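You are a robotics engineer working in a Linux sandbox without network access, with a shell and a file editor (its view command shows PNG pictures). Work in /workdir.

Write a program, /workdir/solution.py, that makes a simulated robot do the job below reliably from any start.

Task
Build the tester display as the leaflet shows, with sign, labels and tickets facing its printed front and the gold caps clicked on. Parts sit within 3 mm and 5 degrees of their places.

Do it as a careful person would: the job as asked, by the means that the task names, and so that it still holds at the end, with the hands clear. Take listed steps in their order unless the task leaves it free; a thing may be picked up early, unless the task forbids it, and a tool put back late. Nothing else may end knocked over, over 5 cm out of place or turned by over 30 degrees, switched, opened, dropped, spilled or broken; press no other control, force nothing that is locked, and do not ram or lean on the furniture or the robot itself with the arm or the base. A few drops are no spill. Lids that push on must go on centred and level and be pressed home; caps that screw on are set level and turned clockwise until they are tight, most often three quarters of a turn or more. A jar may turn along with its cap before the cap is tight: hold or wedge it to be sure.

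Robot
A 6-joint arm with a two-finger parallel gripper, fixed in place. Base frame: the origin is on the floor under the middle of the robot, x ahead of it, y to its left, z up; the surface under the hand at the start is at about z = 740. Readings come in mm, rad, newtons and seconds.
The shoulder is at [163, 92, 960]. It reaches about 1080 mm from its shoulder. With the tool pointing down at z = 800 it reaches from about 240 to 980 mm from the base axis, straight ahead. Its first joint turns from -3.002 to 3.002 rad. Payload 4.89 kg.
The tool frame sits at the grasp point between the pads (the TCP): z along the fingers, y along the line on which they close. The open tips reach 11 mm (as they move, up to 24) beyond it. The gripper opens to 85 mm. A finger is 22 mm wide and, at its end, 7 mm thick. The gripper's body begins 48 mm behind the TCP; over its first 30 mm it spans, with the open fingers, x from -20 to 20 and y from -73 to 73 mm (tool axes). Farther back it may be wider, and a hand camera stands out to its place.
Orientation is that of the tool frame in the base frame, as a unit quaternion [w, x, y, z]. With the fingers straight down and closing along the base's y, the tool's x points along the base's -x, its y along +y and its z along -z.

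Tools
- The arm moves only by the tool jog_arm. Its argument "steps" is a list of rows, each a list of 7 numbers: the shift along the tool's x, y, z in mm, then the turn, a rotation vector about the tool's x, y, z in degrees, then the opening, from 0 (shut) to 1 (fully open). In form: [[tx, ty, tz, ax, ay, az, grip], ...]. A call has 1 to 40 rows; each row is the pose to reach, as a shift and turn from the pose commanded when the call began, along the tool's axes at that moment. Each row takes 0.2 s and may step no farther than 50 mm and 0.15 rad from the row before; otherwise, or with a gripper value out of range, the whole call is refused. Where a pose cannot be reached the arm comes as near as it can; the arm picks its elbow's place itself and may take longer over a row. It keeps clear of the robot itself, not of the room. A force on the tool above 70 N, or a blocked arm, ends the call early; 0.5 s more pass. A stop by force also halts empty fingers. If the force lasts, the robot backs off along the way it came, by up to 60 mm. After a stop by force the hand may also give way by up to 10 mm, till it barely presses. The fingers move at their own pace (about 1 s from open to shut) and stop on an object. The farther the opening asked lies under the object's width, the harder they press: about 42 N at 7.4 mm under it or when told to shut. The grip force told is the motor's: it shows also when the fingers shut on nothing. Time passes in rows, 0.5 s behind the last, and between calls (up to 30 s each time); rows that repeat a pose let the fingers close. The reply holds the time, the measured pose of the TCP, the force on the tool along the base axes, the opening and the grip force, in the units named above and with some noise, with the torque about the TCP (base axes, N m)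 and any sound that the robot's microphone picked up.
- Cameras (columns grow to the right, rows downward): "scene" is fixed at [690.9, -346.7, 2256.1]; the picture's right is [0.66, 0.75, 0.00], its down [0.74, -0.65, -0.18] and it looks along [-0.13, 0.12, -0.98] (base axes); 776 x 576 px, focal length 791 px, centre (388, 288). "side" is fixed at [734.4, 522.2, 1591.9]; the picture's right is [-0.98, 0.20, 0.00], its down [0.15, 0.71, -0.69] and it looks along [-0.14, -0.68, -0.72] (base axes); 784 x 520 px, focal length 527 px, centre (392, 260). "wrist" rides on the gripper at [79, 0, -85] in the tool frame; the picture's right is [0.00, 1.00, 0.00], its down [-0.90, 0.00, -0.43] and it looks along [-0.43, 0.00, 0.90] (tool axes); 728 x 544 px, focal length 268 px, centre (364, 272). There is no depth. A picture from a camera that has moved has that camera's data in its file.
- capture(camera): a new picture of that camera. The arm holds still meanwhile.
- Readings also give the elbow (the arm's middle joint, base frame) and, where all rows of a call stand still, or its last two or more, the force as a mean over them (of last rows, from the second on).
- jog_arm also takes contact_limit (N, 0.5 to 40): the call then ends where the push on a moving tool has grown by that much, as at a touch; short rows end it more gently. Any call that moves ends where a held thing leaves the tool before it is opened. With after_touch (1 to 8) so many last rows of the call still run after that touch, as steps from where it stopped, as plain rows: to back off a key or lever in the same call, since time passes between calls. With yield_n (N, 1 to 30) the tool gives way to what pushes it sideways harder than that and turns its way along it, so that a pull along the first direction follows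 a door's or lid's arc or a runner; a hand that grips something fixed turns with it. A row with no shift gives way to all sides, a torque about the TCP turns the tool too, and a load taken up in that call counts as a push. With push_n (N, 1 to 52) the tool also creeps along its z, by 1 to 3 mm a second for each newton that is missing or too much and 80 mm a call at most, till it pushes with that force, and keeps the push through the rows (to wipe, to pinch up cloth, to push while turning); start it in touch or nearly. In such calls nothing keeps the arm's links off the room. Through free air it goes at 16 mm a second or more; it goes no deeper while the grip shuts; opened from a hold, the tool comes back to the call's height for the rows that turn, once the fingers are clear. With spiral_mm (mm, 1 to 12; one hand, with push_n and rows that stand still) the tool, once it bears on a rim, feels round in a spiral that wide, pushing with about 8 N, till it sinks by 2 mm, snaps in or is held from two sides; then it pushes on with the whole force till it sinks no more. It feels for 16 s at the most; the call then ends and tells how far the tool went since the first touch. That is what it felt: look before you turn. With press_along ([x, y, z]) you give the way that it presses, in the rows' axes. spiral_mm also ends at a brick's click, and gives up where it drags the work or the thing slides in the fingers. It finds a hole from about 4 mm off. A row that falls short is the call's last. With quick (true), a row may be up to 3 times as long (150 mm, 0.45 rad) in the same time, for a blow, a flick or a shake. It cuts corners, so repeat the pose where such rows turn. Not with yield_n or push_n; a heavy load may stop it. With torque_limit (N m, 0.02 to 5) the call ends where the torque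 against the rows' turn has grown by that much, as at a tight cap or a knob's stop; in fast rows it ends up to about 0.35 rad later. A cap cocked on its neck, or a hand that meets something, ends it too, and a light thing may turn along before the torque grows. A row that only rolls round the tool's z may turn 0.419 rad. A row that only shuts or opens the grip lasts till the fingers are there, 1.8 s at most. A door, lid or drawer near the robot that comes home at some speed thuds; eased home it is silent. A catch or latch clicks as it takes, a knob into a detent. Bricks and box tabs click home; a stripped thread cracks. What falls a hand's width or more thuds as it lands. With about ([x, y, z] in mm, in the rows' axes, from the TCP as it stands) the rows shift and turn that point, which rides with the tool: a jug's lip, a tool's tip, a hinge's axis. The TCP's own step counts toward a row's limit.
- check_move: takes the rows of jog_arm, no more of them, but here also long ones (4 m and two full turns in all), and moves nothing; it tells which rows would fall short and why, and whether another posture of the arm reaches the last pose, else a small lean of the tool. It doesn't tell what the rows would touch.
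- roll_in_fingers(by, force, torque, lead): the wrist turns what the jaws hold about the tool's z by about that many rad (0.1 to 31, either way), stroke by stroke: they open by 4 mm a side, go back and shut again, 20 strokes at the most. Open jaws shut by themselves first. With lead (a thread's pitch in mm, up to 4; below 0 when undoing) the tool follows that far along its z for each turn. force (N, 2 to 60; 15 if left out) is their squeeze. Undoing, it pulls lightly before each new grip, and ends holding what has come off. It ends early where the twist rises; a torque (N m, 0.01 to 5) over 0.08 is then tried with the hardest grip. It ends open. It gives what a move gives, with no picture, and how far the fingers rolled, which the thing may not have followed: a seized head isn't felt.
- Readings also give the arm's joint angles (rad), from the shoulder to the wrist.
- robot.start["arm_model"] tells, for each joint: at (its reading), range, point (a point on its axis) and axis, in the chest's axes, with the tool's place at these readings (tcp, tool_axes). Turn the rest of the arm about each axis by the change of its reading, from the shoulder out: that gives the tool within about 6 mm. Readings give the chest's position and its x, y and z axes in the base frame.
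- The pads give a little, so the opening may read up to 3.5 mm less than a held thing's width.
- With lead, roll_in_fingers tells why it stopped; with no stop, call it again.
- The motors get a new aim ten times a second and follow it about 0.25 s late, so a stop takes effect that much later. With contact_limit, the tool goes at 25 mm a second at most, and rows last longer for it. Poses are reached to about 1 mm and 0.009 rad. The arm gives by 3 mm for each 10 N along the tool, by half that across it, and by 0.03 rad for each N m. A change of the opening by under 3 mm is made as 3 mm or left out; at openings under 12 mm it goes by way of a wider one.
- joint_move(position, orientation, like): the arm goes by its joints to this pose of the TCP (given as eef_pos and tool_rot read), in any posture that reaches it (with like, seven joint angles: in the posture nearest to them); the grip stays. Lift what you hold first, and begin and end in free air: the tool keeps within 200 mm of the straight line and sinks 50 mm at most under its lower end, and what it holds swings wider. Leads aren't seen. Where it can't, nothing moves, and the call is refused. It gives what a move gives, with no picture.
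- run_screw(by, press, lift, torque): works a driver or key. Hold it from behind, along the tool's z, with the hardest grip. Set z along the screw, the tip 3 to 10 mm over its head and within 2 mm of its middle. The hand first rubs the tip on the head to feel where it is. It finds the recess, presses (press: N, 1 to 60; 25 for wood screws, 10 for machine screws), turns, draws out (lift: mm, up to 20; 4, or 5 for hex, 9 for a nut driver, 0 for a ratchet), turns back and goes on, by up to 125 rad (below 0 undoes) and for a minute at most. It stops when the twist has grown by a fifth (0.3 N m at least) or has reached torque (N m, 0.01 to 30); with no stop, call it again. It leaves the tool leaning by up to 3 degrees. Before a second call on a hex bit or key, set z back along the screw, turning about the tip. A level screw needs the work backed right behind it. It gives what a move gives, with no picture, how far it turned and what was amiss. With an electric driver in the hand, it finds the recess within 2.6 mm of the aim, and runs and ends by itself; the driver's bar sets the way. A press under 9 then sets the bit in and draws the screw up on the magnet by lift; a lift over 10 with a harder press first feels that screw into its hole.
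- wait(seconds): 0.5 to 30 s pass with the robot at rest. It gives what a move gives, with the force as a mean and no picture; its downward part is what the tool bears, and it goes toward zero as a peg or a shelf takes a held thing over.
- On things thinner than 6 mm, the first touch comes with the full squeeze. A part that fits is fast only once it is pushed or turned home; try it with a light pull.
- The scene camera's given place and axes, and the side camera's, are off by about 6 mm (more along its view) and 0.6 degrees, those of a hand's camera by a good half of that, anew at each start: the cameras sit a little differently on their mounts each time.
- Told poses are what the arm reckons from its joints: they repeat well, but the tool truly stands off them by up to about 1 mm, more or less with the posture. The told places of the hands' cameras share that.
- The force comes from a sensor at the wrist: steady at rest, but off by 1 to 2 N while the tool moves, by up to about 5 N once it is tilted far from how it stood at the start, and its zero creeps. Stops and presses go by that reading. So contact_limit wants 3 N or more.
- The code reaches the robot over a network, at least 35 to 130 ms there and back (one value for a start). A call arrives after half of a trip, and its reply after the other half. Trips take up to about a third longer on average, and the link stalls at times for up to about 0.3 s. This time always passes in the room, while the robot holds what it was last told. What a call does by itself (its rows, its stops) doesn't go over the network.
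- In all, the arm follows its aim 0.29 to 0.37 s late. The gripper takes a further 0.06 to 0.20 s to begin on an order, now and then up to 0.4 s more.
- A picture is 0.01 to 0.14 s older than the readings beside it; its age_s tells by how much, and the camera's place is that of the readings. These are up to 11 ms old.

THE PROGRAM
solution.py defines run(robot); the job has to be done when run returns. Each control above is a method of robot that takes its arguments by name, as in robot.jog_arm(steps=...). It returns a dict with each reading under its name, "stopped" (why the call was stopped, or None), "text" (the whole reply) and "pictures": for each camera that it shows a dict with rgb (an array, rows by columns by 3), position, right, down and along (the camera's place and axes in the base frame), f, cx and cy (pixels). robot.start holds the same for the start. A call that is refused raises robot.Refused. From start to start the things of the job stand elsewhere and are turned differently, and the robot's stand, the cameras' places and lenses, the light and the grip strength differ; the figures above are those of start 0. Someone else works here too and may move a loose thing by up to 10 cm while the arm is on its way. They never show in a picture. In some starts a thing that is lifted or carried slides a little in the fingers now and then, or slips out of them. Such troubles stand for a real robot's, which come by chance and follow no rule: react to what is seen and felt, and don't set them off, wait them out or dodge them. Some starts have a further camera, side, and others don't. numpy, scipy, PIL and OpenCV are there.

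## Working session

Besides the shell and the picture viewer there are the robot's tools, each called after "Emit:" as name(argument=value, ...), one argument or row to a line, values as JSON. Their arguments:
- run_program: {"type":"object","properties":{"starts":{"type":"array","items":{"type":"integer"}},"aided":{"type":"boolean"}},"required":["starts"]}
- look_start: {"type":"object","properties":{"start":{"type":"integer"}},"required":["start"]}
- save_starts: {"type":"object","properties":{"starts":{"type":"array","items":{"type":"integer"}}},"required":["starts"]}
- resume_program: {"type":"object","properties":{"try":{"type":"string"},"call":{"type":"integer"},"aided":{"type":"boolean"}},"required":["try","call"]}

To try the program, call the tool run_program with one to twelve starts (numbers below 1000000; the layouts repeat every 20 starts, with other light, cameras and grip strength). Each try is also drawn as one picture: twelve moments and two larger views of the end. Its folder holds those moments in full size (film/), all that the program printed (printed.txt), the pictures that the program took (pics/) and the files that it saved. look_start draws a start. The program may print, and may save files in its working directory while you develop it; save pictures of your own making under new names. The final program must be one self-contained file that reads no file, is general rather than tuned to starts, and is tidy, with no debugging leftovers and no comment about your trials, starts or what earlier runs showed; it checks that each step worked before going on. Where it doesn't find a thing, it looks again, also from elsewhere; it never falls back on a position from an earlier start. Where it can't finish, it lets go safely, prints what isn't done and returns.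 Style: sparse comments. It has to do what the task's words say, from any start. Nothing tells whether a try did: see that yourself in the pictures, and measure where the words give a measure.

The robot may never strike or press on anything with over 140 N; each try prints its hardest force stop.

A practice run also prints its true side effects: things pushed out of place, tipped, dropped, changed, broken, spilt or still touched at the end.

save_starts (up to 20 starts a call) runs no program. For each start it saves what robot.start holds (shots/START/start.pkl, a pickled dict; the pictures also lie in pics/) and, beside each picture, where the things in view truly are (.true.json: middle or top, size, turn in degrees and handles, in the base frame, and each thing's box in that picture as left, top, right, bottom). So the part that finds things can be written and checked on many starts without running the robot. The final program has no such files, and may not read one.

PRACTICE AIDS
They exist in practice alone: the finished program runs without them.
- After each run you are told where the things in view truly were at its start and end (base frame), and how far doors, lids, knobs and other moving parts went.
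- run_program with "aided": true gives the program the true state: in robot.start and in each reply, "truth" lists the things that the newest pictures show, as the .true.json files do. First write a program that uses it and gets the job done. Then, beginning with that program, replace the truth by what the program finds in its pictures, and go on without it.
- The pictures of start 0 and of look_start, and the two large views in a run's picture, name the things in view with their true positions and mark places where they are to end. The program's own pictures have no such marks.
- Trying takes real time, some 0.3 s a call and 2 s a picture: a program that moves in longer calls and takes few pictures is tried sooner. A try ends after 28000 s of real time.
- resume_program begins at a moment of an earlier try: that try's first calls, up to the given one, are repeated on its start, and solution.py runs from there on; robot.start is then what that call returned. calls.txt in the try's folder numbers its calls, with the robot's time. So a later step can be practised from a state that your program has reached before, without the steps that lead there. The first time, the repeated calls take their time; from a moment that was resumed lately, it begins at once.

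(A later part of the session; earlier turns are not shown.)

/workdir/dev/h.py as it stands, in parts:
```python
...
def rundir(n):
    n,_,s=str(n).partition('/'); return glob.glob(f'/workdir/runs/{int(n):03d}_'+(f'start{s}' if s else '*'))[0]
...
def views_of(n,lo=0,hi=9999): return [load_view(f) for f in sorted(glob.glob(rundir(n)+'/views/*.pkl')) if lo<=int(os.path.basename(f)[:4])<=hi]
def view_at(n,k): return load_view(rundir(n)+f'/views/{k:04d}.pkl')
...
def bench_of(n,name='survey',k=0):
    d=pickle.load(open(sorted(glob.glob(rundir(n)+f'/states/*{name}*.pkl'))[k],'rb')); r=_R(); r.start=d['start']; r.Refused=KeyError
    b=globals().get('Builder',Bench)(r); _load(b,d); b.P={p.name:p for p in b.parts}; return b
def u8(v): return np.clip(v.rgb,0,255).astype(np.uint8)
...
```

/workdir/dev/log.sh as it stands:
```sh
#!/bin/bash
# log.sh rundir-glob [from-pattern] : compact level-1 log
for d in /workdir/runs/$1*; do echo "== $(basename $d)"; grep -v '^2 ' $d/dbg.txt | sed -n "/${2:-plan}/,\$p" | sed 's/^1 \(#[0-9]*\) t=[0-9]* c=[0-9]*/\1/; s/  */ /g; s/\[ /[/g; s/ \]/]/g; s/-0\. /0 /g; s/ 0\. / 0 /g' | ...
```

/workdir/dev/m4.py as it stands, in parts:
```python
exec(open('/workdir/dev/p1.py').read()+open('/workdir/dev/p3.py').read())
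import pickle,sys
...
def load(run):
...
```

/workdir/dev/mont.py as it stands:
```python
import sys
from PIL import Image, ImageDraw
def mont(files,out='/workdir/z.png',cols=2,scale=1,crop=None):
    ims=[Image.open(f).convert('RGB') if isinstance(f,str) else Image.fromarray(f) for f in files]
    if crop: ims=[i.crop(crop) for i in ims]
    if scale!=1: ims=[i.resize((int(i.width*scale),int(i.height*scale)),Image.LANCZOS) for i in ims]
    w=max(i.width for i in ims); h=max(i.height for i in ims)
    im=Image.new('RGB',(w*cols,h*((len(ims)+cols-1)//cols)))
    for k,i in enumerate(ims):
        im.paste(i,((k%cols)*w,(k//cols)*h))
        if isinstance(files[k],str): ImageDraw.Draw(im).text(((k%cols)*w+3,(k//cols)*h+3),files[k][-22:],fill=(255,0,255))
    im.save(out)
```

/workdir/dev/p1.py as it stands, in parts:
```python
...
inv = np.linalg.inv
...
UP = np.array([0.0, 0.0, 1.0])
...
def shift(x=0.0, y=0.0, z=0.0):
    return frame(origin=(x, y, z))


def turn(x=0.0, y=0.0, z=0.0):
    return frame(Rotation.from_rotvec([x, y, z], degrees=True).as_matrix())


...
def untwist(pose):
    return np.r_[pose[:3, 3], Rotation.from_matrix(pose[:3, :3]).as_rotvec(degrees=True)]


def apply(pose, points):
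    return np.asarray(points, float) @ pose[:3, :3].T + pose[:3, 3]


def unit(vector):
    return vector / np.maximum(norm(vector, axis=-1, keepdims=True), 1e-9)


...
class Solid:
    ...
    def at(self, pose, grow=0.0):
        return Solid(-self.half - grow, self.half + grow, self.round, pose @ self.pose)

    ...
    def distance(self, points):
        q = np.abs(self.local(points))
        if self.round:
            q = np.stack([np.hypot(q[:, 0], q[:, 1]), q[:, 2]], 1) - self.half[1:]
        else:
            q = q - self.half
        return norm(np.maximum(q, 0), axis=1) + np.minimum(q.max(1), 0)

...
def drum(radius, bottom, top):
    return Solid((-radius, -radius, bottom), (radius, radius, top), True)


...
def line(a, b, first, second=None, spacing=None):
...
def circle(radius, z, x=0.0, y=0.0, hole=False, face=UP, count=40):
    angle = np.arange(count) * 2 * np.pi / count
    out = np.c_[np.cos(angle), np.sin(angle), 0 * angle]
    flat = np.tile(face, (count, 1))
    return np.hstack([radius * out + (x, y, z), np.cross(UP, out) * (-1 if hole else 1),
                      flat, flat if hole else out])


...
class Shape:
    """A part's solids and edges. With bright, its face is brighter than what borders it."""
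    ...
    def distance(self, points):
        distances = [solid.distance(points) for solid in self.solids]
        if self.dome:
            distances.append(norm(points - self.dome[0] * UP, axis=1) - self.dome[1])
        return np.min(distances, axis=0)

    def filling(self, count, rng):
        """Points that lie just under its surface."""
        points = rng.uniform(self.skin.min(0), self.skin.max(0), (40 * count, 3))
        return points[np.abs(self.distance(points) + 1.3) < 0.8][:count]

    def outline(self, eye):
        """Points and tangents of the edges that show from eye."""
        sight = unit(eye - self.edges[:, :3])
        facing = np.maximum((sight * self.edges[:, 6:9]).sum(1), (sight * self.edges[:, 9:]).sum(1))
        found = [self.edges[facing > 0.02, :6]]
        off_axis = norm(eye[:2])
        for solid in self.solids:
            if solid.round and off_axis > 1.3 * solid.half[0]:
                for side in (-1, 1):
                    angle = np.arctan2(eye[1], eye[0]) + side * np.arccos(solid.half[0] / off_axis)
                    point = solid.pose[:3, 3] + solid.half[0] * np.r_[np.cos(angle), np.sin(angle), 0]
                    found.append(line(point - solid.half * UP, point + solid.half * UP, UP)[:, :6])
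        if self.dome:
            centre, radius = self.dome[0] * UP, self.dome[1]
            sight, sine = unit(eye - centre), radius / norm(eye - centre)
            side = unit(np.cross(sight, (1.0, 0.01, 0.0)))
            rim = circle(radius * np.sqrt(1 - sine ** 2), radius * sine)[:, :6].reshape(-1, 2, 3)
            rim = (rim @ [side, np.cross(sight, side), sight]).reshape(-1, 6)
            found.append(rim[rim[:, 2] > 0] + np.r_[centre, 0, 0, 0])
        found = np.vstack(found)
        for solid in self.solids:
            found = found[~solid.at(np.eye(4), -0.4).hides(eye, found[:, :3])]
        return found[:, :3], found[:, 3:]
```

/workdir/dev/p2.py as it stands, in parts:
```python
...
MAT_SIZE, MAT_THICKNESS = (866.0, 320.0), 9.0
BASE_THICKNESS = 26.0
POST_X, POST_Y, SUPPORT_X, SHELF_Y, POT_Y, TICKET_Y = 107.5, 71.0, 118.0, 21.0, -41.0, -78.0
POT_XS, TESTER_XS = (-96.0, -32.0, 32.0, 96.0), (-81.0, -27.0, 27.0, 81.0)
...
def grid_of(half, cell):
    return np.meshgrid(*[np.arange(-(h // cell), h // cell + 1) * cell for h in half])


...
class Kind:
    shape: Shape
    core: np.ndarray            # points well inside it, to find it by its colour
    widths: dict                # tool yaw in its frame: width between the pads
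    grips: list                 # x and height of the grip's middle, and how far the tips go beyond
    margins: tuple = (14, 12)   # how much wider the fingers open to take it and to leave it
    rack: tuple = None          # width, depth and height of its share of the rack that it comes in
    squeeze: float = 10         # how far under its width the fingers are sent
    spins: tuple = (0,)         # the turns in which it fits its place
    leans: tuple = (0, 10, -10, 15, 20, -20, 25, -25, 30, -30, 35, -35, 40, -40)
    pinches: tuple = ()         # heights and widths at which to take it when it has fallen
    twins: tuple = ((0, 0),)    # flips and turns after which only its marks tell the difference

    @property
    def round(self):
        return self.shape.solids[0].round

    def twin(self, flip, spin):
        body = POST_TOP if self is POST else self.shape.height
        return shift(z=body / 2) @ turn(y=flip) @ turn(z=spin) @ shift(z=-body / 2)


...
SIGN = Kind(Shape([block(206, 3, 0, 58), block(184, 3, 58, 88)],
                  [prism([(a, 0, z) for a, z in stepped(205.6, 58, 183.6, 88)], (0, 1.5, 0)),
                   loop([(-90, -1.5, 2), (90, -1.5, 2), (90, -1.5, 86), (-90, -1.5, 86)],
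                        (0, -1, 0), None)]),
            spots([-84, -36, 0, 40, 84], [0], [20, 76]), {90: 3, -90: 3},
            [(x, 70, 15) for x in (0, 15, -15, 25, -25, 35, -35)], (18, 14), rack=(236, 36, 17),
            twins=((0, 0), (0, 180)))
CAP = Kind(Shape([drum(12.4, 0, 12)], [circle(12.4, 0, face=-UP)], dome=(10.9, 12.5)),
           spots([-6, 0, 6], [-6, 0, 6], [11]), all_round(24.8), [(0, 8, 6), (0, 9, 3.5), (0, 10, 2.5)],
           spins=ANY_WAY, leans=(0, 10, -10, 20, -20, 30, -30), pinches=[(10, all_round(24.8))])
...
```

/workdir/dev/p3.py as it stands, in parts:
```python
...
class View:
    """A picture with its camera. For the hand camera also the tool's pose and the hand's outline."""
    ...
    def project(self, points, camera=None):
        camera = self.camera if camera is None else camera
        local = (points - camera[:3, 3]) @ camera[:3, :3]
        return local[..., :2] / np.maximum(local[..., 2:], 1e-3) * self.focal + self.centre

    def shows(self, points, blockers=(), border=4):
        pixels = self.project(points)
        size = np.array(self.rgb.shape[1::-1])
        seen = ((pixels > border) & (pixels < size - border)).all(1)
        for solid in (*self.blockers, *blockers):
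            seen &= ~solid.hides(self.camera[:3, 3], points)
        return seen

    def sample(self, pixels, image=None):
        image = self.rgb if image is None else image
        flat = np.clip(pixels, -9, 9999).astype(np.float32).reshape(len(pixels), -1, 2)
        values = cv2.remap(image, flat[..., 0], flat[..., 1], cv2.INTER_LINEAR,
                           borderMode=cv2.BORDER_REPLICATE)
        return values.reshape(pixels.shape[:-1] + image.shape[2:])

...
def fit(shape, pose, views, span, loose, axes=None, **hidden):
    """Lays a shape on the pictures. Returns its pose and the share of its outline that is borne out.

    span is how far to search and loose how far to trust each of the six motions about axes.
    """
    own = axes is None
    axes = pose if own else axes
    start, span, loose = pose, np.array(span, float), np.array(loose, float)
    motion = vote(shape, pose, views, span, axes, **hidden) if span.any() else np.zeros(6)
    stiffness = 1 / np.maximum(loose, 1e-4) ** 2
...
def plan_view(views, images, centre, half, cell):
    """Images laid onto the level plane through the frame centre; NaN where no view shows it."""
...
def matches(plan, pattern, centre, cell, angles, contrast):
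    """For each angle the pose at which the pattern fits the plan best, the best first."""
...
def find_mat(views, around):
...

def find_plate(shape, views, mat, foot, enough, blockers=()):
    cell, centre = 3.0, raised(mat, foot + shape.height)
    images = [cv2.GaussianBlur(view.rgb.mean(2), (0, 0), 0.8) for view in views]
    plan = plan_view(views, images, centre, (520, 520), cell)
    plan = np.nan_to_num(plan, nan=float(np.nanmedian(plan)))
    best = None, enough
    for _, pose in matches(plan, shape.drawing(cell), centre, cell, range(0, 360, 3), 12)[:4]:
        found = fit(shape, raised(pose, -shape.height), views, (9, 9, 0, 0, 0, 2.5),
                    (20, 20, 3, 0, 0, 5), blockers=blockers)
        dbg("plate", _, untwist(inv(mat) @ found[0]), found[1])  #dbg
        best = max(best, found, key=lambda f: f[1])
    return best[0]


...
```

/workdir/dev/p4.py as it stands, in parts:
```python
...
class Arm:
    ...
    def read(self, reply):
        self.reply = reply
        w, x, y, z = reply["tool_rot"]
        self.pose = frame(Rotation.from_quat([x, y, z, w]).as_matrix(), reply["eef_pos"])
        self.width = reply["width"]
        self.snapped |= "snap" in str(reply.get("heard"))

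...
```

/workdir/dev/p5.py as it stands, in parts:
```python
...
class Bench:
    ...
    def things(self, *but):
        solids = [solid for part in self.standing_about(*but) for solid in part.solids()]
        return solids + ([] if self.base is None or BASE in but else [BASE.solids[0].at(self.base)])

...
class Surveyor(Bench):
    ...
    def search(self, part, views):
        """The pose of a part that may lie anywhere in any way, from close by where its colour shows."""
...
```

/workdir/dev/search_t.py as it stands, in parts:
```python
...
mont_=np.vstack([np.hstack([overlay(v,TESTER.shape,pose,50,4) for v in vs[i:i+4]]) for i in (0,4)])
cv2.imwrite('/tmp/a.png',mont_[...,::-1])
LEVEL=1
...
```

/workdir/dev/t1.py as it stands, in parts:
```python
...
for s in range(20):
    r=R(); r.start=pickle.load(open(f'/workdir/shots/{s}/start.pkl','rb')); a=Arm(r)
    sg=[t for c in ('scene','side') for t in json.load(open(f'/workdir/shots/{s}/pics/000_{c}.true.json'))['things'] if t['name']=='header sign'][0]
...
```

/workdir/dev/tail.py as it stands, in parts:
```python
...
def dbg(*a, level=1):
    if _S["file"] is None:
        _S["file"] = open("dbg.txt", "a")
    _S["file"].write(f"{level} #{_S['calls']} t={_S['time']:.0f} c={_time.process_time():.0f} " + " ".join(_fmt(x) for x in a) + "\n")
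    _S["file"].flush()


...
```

```bash
cd /workdir && cat dev/slides.py; cat > dev/descents.py <<'E'
import sys,glob,re,collections
S=collections.defaultdict(list)
for run in sys.argv[1:]:
  for d in sorted(glob.glob(f'/workdir/runs/{run}_*')):
    part=None;n=0;slid=False;last=None
    for l in open(d+'/dbg.txt'):
        m=re.search(r' plan (\w+ ?\w*?) (width|\[)',l)
        if m and m.group(1)!=part: part=m.group(1);n=0;slid=False
        if 'SLID' in l: slid=True
        if ' descent ' in l: n+=1; last=re.search(r'descent (\[.*?\]) (\S+)',l).groups()
        if 'SEEN' in l and n:
            S[part.split()[-1]].append(f"{n}{'s' if slid else ''}"+(last[0].replace('.00','').replace(' ',',') if n>1 else '')); n=0
for k,v in S.items(): print(k,len(v),'first:',v.count('1'),' '.join(x for x in v if x!='1'))
E
python3 dev/descents.py 017 018
```

```text
"""true slides between grip and first in-hand view: slides.py run"""
exec(open('dev/h.py').read())
import re
def poses(d):
    o={}
    for m in re.finditer(r'#(\d+) (?:.*\n)*?eef_pos: (.*)\ntool_rot: (.*)',open(d+'/texts.txt').read()):
        w,x,y,z=eval(m[3]); o[int(m[1])]=frame(Rotation.from_quat([x,y,z,w]).as_matrix(),eval(m[2]))
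    return o
for d in sorted(glob.glob(f'/workdir/runs/{int(sys.argv[1]):03d}_*')):
    P=poses(d); L=[l.split() for l in open(d+'/dbg.txt') if l[:2]=='1 ']; out=[]; g=None
    for l in L:
        k=int(l[1][1:])
        if l[4]=='plan': name=' '.join(l[5:7]) if l[6][0]!='[' else l[5]
        if l[4]=='hover': hv=k
        if l[4]=='gripped': g=k
        if l[4:6]==['in','hand'] and l[6]!='facing' and g:
            part=[p for p in leaflet() if p.name==name][0]; tn=tname(part)
            A=[t for t in pickle.load(open(d+f'/truth/{hv:04d}.pkl','rb')) if t['name']==tn]
            B=[t for t in pickle.load(open(d+f'/truth/{k:04d}.pkl','rb')) if t['name']==tn]
            T=P[max(j for j in P if j<k)]
            if A and B:
                a=min(A,key=lambda t:norm(t['centre']-P[g][:3,3])); b=min(B,key=lambda t:norm(t['centre']-T[:3,3]))
                e=apply(inv(T),b['centre'])-apply(inv(P[g]),a['centre'])
                w=re.search(r'\] (\S+) wide \[(.*?)\] (\S+)',' '.join(l)); ww=np.array(w[2].split(),float)
                if norm(e)>1.6 or b['tilt']>1 or norm(ww[[0,2,4]])>3.5: out.append(f"  #{k} {name}: true {e.round(1)} tilt {a['tilt']}>{b['tilt']} | wide {ww[[0,2,4]].round(1)} {w[1]}>{w[3]}")
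            g=None
    print(os.path.basename(d)); print('\n'.join(out))
post 28 first: 27 2[0.80,0]
cap 24 first: 22 52[1.25,-2.17] 1s
support 24 first: 22 2[0.80,0] 4[-0.40,0.69]
shelf 12 first: 12 
tester 47 first: 47 
pot 35 first: 34 2[0.80,0]
cup 11 first: 11 
ticket 31 first: 23 4[-0.40,0.69] 3[0.40,0.69] 3s[0.40,0.69] 2[0.80,0] 5[-0.80,0] 5[-0.80,0] 3[0.40,0.69] 23s[0.49,-1.52]
```

```bash
cd /workdir && python3 dev/slides.py 18 2>&1 | head -60; python3 dev/slides.py 17 2>&1 | head -70
```

```text
018_start0

Traceback (most recent call last):
  File "/workdir/dev/slides.py", line 17, in <module>
    part=[p for p in leaflet() if p.name==name][0]; tn=tname(part)
         ~~~~~~~~~~~~~~~~~~~~~~~~~~~~~~~~~~~~~~^^^
IndexError: list index out of range
017_start10

017_start11
  #63 right post: true [-0.5  0.7  2.1] tilt 0>0 | wide [-1.   4.5  1.1] 0.70>0.92
  #87 sign: true [-0.1  0.5 -0.4] tilt 3>0 | wide [-0.9 -4.  -0.1] 0.90>0.90
  #260 orange tester: true [1.  1.5 0.8] tilt 0>0 | wide [ 0.6 -0.5 -0. ] 0.79>0.83
017_start13
  #193 shelf: true [ 1.7 -0.2 -0.4] tilt 0>0 | wide [-0.  -0.  -0.2] 0.90>0.90
017_start14

017_start15
  #338 blue pot: true [-0.4  1.4  1.1] tilt 14>1 | wide [-1.2  1.6  0.7] 0.64>0.73
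  #393 green ticket: true [0.4 0.5 2.8] tilt 0>0 | wide [-1.6  4.2 -0.4] 0.34>0.92
017_start16

017_start17

017_start18
  #85 sign: true [ 0.3  0.3 -0.2] tilt 3>0 | wide [-2.2 -4.9 -2.8] 0.97>0.74
017_start21
  #58 right post: true [-0.4  0.  -1. ] tilt 0>0 | wide [-6.1 -8.   1.7] 0.99>0.51
  #79 sign: true [-0.7  0.2 -0.4] tilt 3>0 | wide [ 2.6 -6.2 -7.8] 0.67>0.89
  #317 green pot: true [ 0.6 -1.5  1.1] tilt 0>0 | wide [ 0.7  1.2 -0.2] 0.71>0.76
017_start22
  #231 teal tester: true [-2.1 -0.3  0.4] tilt 0>0 | wide [-0.7  0.1 -0.1] 0.81>0.78
017_start28
  #62 right post: true [ 0.4  0.2 -0.9] tilt 0>0 | wide [-1.5  2.4  3.6] 0.94>0.86
017_start9
  #417 brown ticket: true [-0.4  0.9  0. ] tilt 0>0 | wide [-2.3  2.8 -0.2] 0.83>0.87
```

```bash
cd /workdir && sed -i "s/name=' '.join(l\[5:7\]) if l\[6\]\[0\]!='\[' else l\[5\]/name=' '.join(l[5:7]) if l[6][0]!='[' and l[6]!='width' else l[5]/; s/if norm(e)>1.6 or b\['tilt'\]>1 or norm(ww\[\[0,2,4\]\])>3.5:/if norm(e)>1.9 or b['tilt']>1:/" dev/slides.py && for r in 14 15 18; do python3 dev/slides.py $r 2>&1 | grep -v '^$' | head -40; done
```

```text
014_start1
014_start12
014_start3
014_start6
015_start0
  #229 blue pot: true [-0.8 -1.2 -0.4] tilt 15>4 | wide [-5.6  7.8  0.3] 0.39>0.59
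015_start1
  #58 right post: true [-1.6 -2.2  1.9] tilt 0>0 | wide [ -4.8 -12.5   2.2] 0.66>0.65
  #322 green pot: true [-0.6 -1.9  0.2] tilt 0>0 | wide [-3.9  5.7 -7.1] 0.38>0.72
015_start2
  #44 left post: true [-0.5  0.1  1.9] tilt 0>0 | wide [-0.6  4.2  1.4] 0.51>0.74
015_start3
015_start4
  #397 blue pot: true [-0.3  1.2  0. ] tilt 17>4 | wide [-2.8  4.1 -0.7] 0.41>0.73
015_start5
015_start7
  #375 green ticket: true [ 0.8 -0.6  2.1] tilt 0>4 | wide [ 2.3  7.5 -9.8] 0.49>0.93
015_start8
018_start0
018_start14
  #384 brown pot: true [1.9 1.  0.1] tilt 0>0 | wide [-1.4  1.6 -0.2] 0.77>0.69
018_start18
018_start21
  #69 right post: true [-0.7  0.1  1.9] tilt 0>1 | wide [-0.5  3.4  1.3] 0.74>0.70
  #93 sign: true [ 0.9  0.4 23.7] tilt 3>1 | wide [-1.9  1.1 -3.1] 0.48>0.77
  #999 brown pot: true [-0.6 -2.3 -0.1] tilt 0>0 | wide [-0.5 -0.4  0.2] 0.72>0.71
018_start28
018_start7
```

```bash
cd /workdir
python3 - <<'E'
exec(open('dev/h.py').read())
LEVEL=0
ims=[]
for s in range(20):
    d=pickle.load(open(f'shots/{s}/start.pkl','rb'))
    v=View(d['pictures']['scene']); mat=find_mat([v],np.array(d['eef_pos']))
    if mat[:3,1]@(mat[:3,3]-np.array([163,92,960]))<0: mat=mat@turn(z=180)
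    x,y=np.meshgrid(np.arange(-800,800,4.),np.arange(640,-280,-4.))
    a=np.clip(v.sample(v.project(apply(mat,np.stack([x,y,0*x-9],-1)))),0,255).astype(np.uint8).copy()
    for yy in (200,300,400,500): cv2.line(a,(0,(640-yy)//4),(12,(640-yy)//4),(255,0,0))
    cv2.putText(a,str(s),(20,20),0,.6,(255,0,0),2); ims.append(a)
cv2.imwrite('/tmp/a.png',np.vstack([np.hstack(ims[i:i+4]) for i in range(0,20,4)])[...,::-1])
E
```

```text
(no output)
```

View /tmp/a.png

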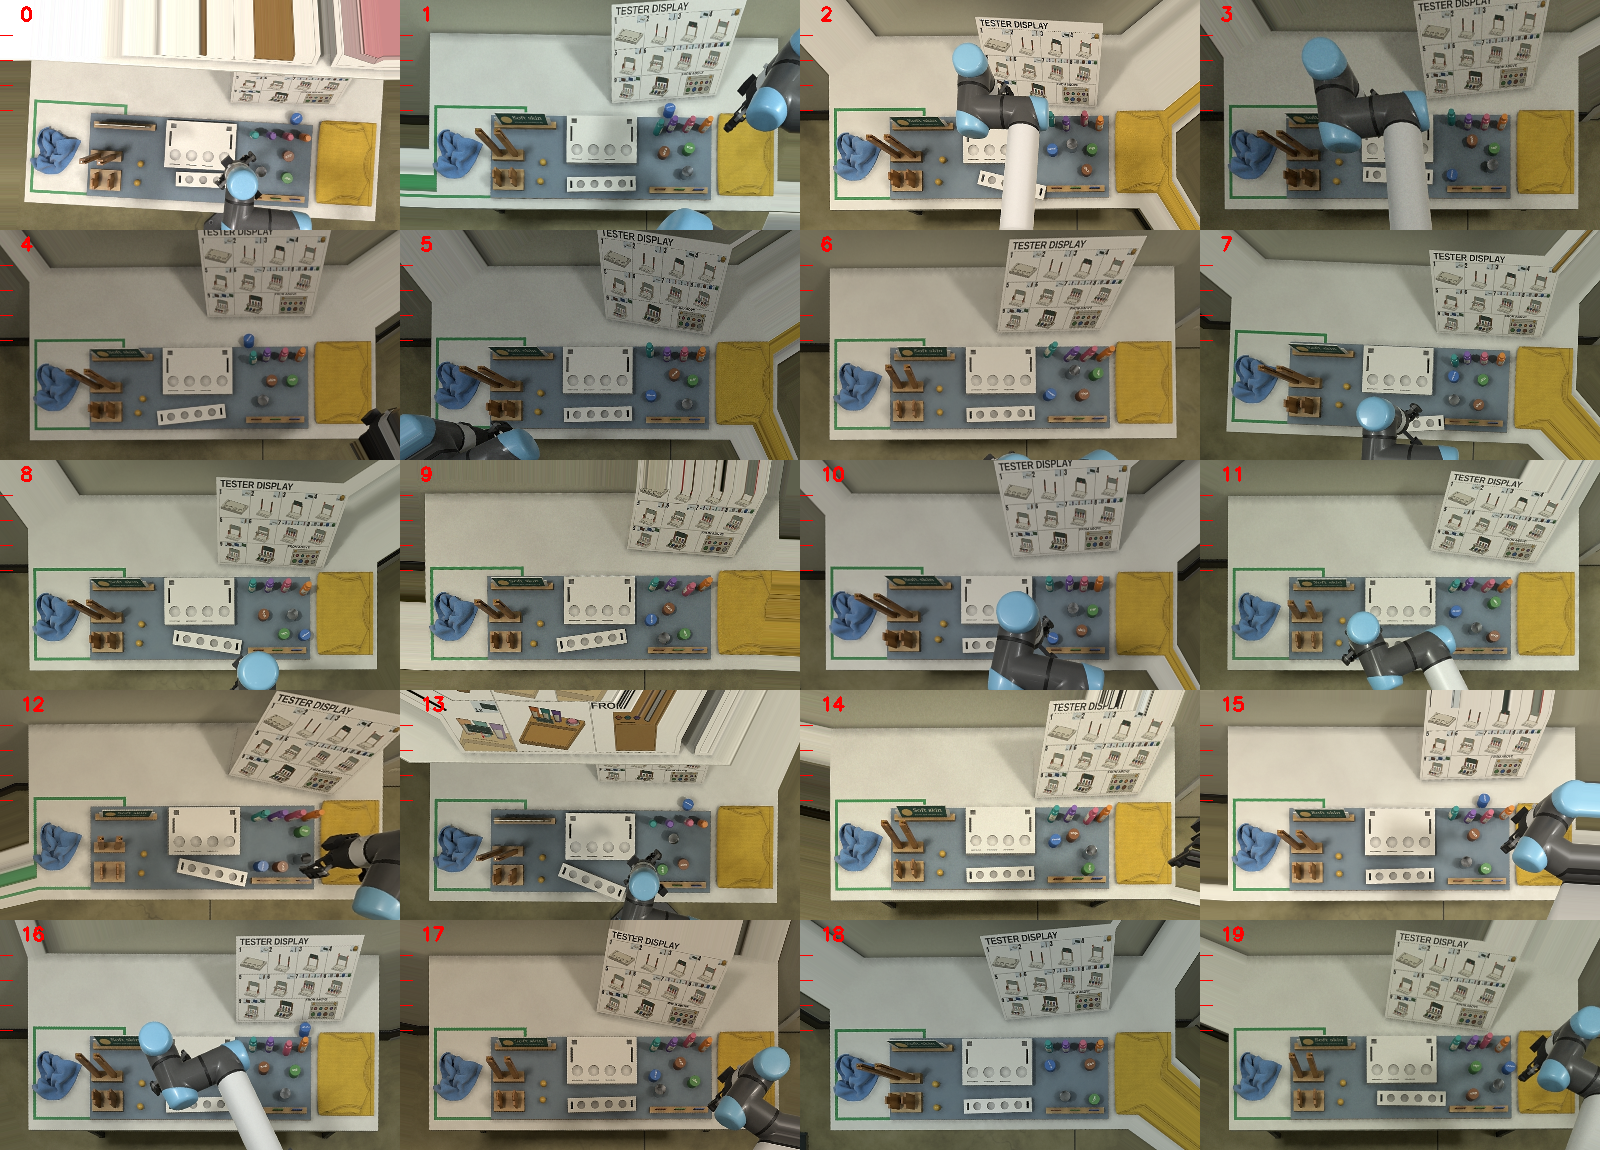

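```bash
cd /workdir && python3 - <<'E'
exec(open('dev/h.py').read())
def crop(v,p,size=40,s=4):
    c=np.clip(v.project(np.array([p]))[0].astype(int),size,[728-size,544-size]); a=u8(v)[c[1]-size:c[1]+size,c[0]-size:c[0]+size]
    return cv2.resize(a,(320,320),interpolation=cv2.INTER_CUBIC)
r='18/21'; b=bench_of(r,'searched_right_cap')
rows=[]
vs=[view_at(r,n) for n in (131,363,366,411,418)]
rows.append([crop(v,apply(v.tool,(0,0,20)),60) for v in vs])
m=apply(b.mat,(-214,-98,12)); vs=views_of(r,386,395); rows.append([crop(v,m,30) for v in vs])
r='18/7'; b=bench_of(r,'searched_green_ticket'); 
st=sorted(glob.glob(rundir(r)+'/states/*searched_green_ticket*')); n=int(os.path.basename(st[0])[:4]); print(n,b.extra)
vs=views_of(r,n-10,n)[-5:]; rows.append([crop(v,np.array([663,-156,776.]),45) for v in vs])
cv2.imwrite('/tmp/a.png',np.vstack([np.hstack(x) for x in rows])[...,::-1])
E
W=170 dev/log.sh 018_start7 "UNSEEN green" | grep -v -E "again|neighbour" | head -12
```

```text
605 {'middle': array([ 657.45, -150.94,  780.28])}
== 018_start7
#579 UNSEEN green ticket 0.37
#595 located green ticket [423.76 231.76 3.6 0 0 -7.26] 0.30
#595 blobs [[1.40 [-102. -26. 31.]] [1.22 [-100. 18. 60.]] [0.03 [-80. 23. 38.]]]
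#605 searched green ticket [-100.45 22.06 57.26] 92.83 0.25
#616 searched green ticket [-106.83 -24.24 31.15] 141.69 0.33
#627 searched green ticket [-100.04 -31.18 31.22] 33.42 0.18
#628 TROUBLE the green ticket isn't to be found
#644 located green ticket [423.68 231.94 3.66 0 0 -7.91] 0.31
#644 blobs [[1.40 [-102. -26. 31.]] [1.22 [-99. 18. 61.]] [0.01 [-307. 170. 18.]]]
#654 searched green ticket [-102.49 -24.53 31.11] 26.53 0.37
#665 searched green ticket [-102.8 -27.17 28.51] 154.90 0.38
```

View /tmp/a.png

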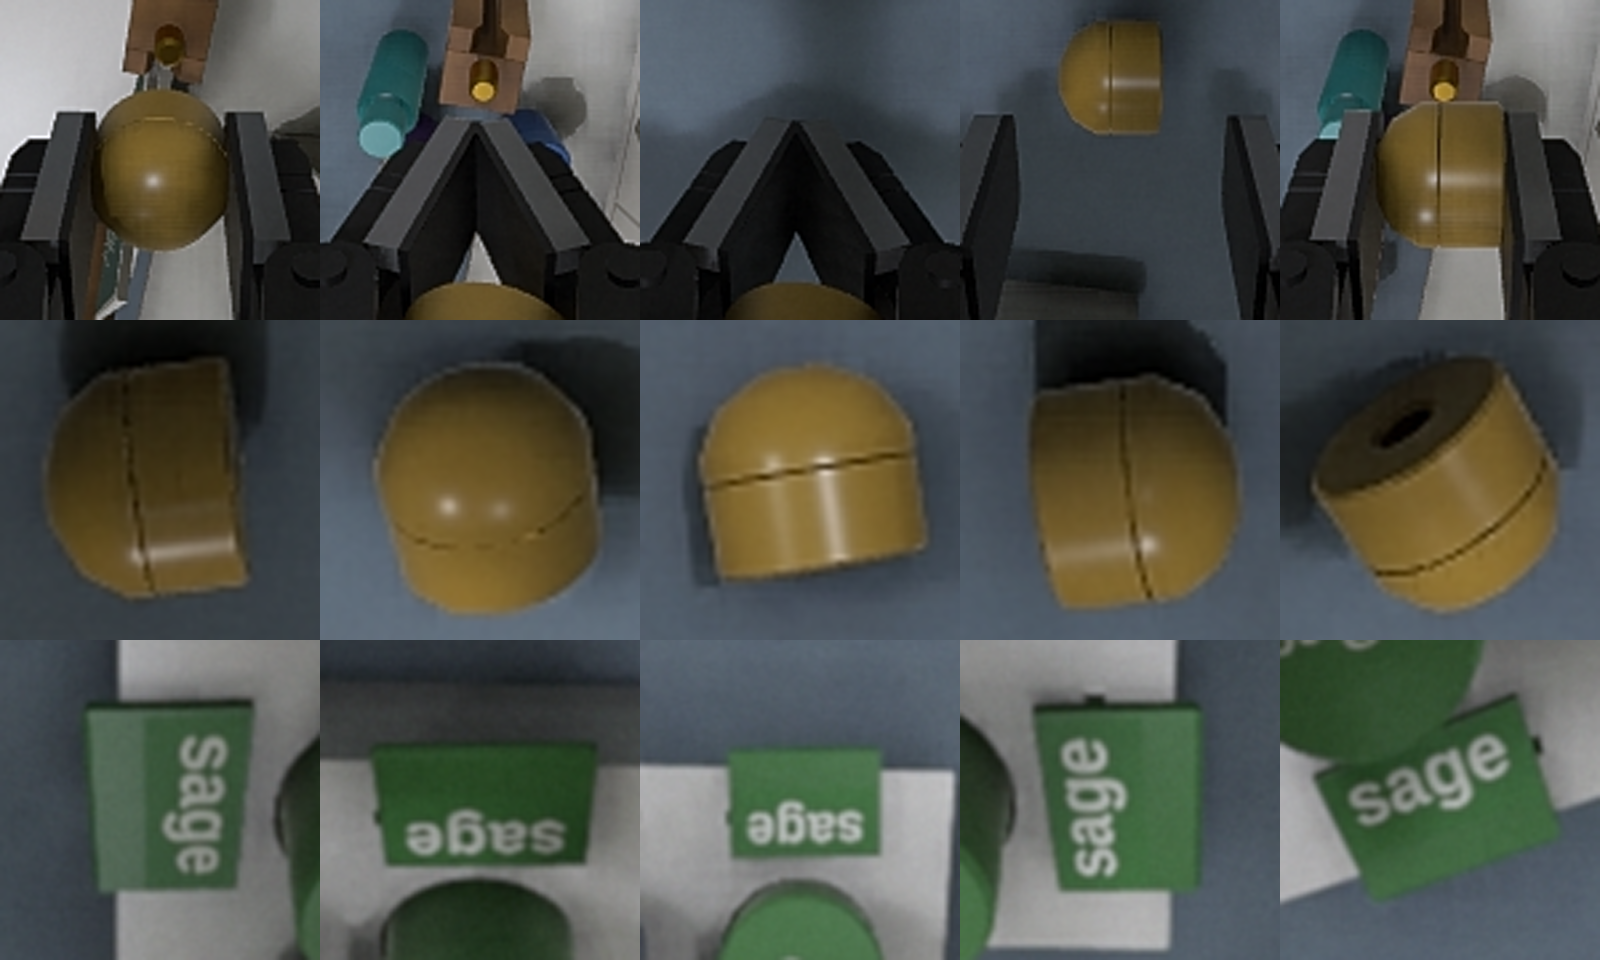

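```bash
cd /workdir
cat > dev/leaf_t.py <<'E'
exec(open('dev/h.py').read())
LEVEL=0
def find_leaflet(views, mat, things):
    """The leaflet's foot and half its width, from where print shows on the table behind the mat."""
    cell, half = 4.0, (760, 130)
    centre = mat @ shift(0, MAT_SIZE[1] / 2 + 10 + half[1], -MAT_THICKNESS)
    x, y = grid_of(half, cell)
    points = apply(centre, np.stack([x, y, 0 * x], -1))
    votes = np.zeros(x.shape)
    for view in views:
        grey = view.rgb.max(2)
        ink = grey < 0.6 * cv2.morphologyEx(grey, cv2.MORPH_CLOSE, np.ones((7, 7)))
        seen = view.shows(points.reshape(-1, 3), things).reshape(x.shape)
        votes += seen * view.sample(view.project(points), cv2.blur(np.float32(ink), (3, 3)))
    return votes
ims=[]
for r in ['17/%d'%s for s in (9,10,11,13,14,15,16,17,18,21,22,28)]+['18/0','18/7','15/3','15/4','14/12','14/6']:
    st=sorted(glob.glob(rundir(r)+'/states/*before_left_post*')); n=int(os.path.basename(st[0])[:4])
    b=bench_of(r,'before_left_post'); vs=views_of(r,0,n)
    for v in vs: v.camera=v.told@b.error
    V=find_leaflet(vs,b.mat,[s.at(np.eye(4),5) for s in b.things()])
    a=np.uint8(np.clip(V[::-1]*200,0,255)); a[0]=128; ims.append(cv2.resize(a,None,fx=2,fy=2))
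cv2.imwrite('/tmp/a.png',np.vstack([np.hstack(ims[i:i+2]) for i in range(0,len(ims),2)]))
E
python3 dev/leaf_t.py
```

```text
(no output)
```

View /tmp/a.png

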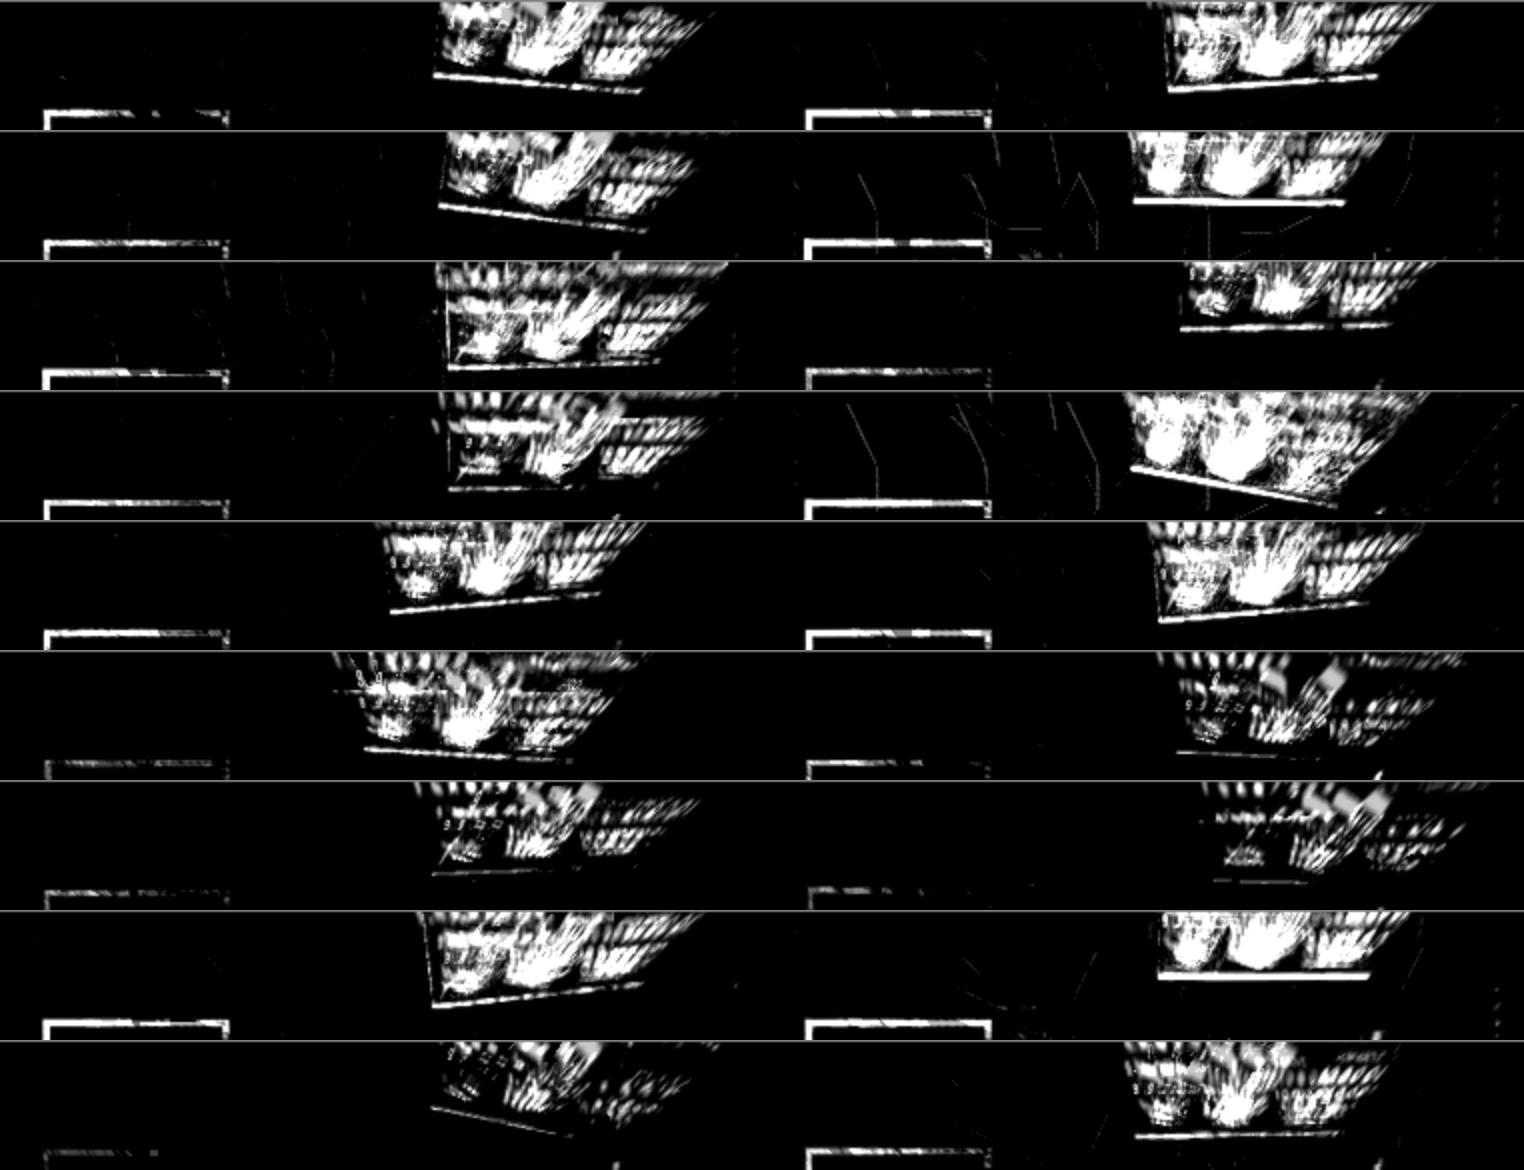

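```bash
cd /workdir && python3 - <<'E'
import re
s=open('dev/p2.py').read()
s=s.replace("""BASE_THICKNESS = 26.0
""","""BASE_THICKNESS, LEAFLET_WIDTH, WALL_Y = 26.0, 420.0, 485.0
""")
s=s.replace("""Shape([drum(12.4, 0, 12)], [circle(12.4, 0, face=-UP)], dome=(10.9, 12.5)),
""","""Shape([drum(12.4, 0, 12)], [circle(12.4, 0, face=-UP), circle(12.4, 12, face=0 * UP)],
                 dome=(10.9, 12.5)),
""")
s=s.replace("""    @property
    def fallen(self):""","""    @property
    def colours(self):
        return (self.colour, "white") if self.kind is SIGN else (self.colour,)

    @property
    def fallen(self):""")
open('dev/p2.py','w').write(s)

s=open('dev/p1.py').read()
a=s.index("    def filling(self"); b=s.index("    def outline(self")
s=s[:a]+'''    def patches(self, count, rng):
        """Points spread evenly over its surface, and their normals."""
        points = rng.uniform(self.skin.min(0) - 1, self.skin.max(0) + 1, (60 * count, 3))
        points = points[np.abs(self.distance(points)) < 0.6][:count]
        slopes = [self.distance(points + 0.1 * way) - self.distance(points) for way in np.eye(3)]
        return points, unit(np.stack(slopes, 1))

'''+s[b:]
open('dev/p1.py','w').write(s)

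s=open('dev/p3.py').read()
s=s.replace('''def find_plate(''','''def find_leaflet(views, mat):
    """The middle of the leaflet's foot, by its print, or None."""
    cell, centre = 4.0, mat @ shift(0, MAT_SIZE[1] / 2 + 130, -MAT_THICKNESS)
    greys = [view.rgb.max(2) + 5 for view in views]
    inks = [np.clip(0.85 - grey / cv2.morphologyEx(grey, cv2.MORPH_CLOSE, np.ones((7, 7))), 0, 0.3)
            for grey in greys]
    plan = np.sqrt(np.nan_to_num(plan_view(views, inks, centre, (900, 320), cell)))
    x, y = grid_of((LEAFLET_WIDTH / 2 + 50, 70), cell)
    pattern = np.float32(np.abs(x) < LEAFLET_WIDTH / 2) * ((np.abs(y) < 5) + 0.5 * (y > 35))
    score, pose = matches(plan, pattern, centre, cell, range(-20, 21), 0.05)[0]
    dbg("leaflet", score, untwist(inv(mat) @ pose))  #dbg
    return pose if score > 0.4 else None


def find_plate(''')
open('dev/p3.py','w').write(s)
E
cat > dev/leaf_t.py <<'E'
exec(open('dev/h.py').read())
ims=[]
for r in ['17/%d'%s for s in (9,10,11,13,14,15,16,17,18,21,22,28)]+['18/0','18/7','15/3','15/4','14/12','14/6']:
    st=sorted(glob.glob(rundir(r)+'/states/*before_left_post*')); n=int(os.path.basename(st[0])[:4])
    b=bench_of(r,'before_left_post'); vs=views_of(r,0,n)
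    for v in vs: v.camera=v.told@b.error
    p=find_leaflet(vs[:9],b.mat)
    v=max(vs[4:7],key=lambda v:apply(inv(b.mat),v.camera[:3,3])[0]); a=u8(v).copy()
    if p is not None:
        q=v.project(apply(p@turn(x=-28),[(-210,0,0),(210,0,0),(210,0,520),(-210,0,520)])); cv2.polylines(a,[q.astype(np.int32)],True,(255,0,0),2)
    ims.append(cv2.resize(a,(320,240)))
ims+=[ims[0]*0]*2
cv2.imwrite('/tmp/a.png',np.vstack([np.hstack(ims[i:i+5]) for i in range(0,len(ims),5)])[...,::-1])
E
python3 dev/leaf_t.py
```

```text
leaflet 0.61 [318.78 262.11  -9.     0.    -0.    -5.  ]
leaflet 0.57 [270.42 264.8   -9.     0.     0.     4.  ]
leaflet 0.60 [322.07 254.48  -9.    -0.    -0.    -7.  ]
leaflet 0.58 [191.97 286.65  -9.    -0.     0.    -1.  ]
leaflet 0.44 [-344.  506.   -9.    0.   -0.   -0.]
leaflet 0.64 [283.96 294.96  -9.    -0.     0.     1.  ]
leaflet 0.44 [364.99 236.36  -9.     0.     0.     1.  ]
leaflet 0.47 [181.67 237.66  -9.    -0.    -0.   -10.  ]
leaflet 0.58 [235.3 262.4  -9.   -0.    0.    5. ]
leaflet 0.50 [240.68 246.81  -9.    -0.    -0.     5.  ]
leaflet 0.46 [176.61 220.66  -9.    -0.    -0.    -3.  ]
leaflet 0.39 [-284.  126.   -9.   -0.   -0.    0.]
leaflet 0.46 [325.62 249.34  -9.     0.     0.     2.  ]
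leaflet 0.46 [370.9  223.52  -9.     0.    -0.    -1.  ]
leaflet 0.51 [332.89 260.64  -9.    -0.    -0.     6.  ]
leaflet 0.63 [240. 298.  -9.  -0.  -0.  -0.]
leaflet 0.48 [303.18 254.18  -9.    -0.    -0.   -12.  ]
leaflet 0.51 [196.88 241.43  -9.    -0.    -0.     1.  ]
```

```bash
cd /workdir && python3 - <<'E'
s=open('dev/p3.py').read()
s=s.replace("""    plan = np.sqrt(np.nan_to_num(plan_view(views, inks, centre, (900, 320), cell)))
""","""    plan = np.sqrt(np.nan_to_num(plan_view(views, inks, centre, (900, 120), cell)))
    plan = np.pad(plan, ((50, 50), (0, 0)))
""").replace("return pose if score > 0.4 else None\n\n\ndef find_plate","return pose if score > 0.35 else None\n\n\ndef find_plate")
open('dev/p3.py','w').write(s)
E
python3 dev/leaf_t.py
```

```text
leaflet 0.61 [318.78 262.11  -9.     0.    -0.    -5.  ]
leaflet 0.57 [270.42 264.8   -9.     0.     0.     4.  ]
leaflet 0.60 [322.07 254.48  -9.    -0.    -0.    -7.  ]
leaflet 0.58 [191.97 286.65  -9.    -0.     0.    -1.  ]
leaflet 0.49 [343.98 181.94  -9.     0.    -0.     2.  ]
leaflet 0.64 [283.96 294.96  -9.    -0.     0.     1.  ]
leaflet 0.46 [365.06 232.36  -9.     0.     0.     1.  ]
leaflet 0.53 [180.73 234.5   -9.    -0.     0.   -11.  ]
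leaflet 0.58 [235.3 262.4  -9.   -0.    0.    5. ]
leaflet 0.51 [240.68 246.81  -9.    -0.    -0.     5.  ]
leaflet 0.50 [176.61 220.66  -9.    -0.    -0.    -3.  ]
leaflet 0.43 [280.47 215.22  -9.    -0.    -0.    -3.  ]
leaflet 0.46 [325.62 249.34  -9.     0.     0.     2.  ]
leaflet 0.49 [366.9  223.59  -9.     0.    -0.    -1.  ]
leaflet 0.51 [328.91 260.22  -9.    -0.    -0.     6.  ]
leaflet 0.63 [240. 298.  -9.  -0.  -0.  -0.]
leaflet 0.48 [303.18 254.18  -9.    -0.    -0.   -12.  ]
leaflet 0.51 [196.88 241.43  -9.    -0.    -0.     1.  ]
```

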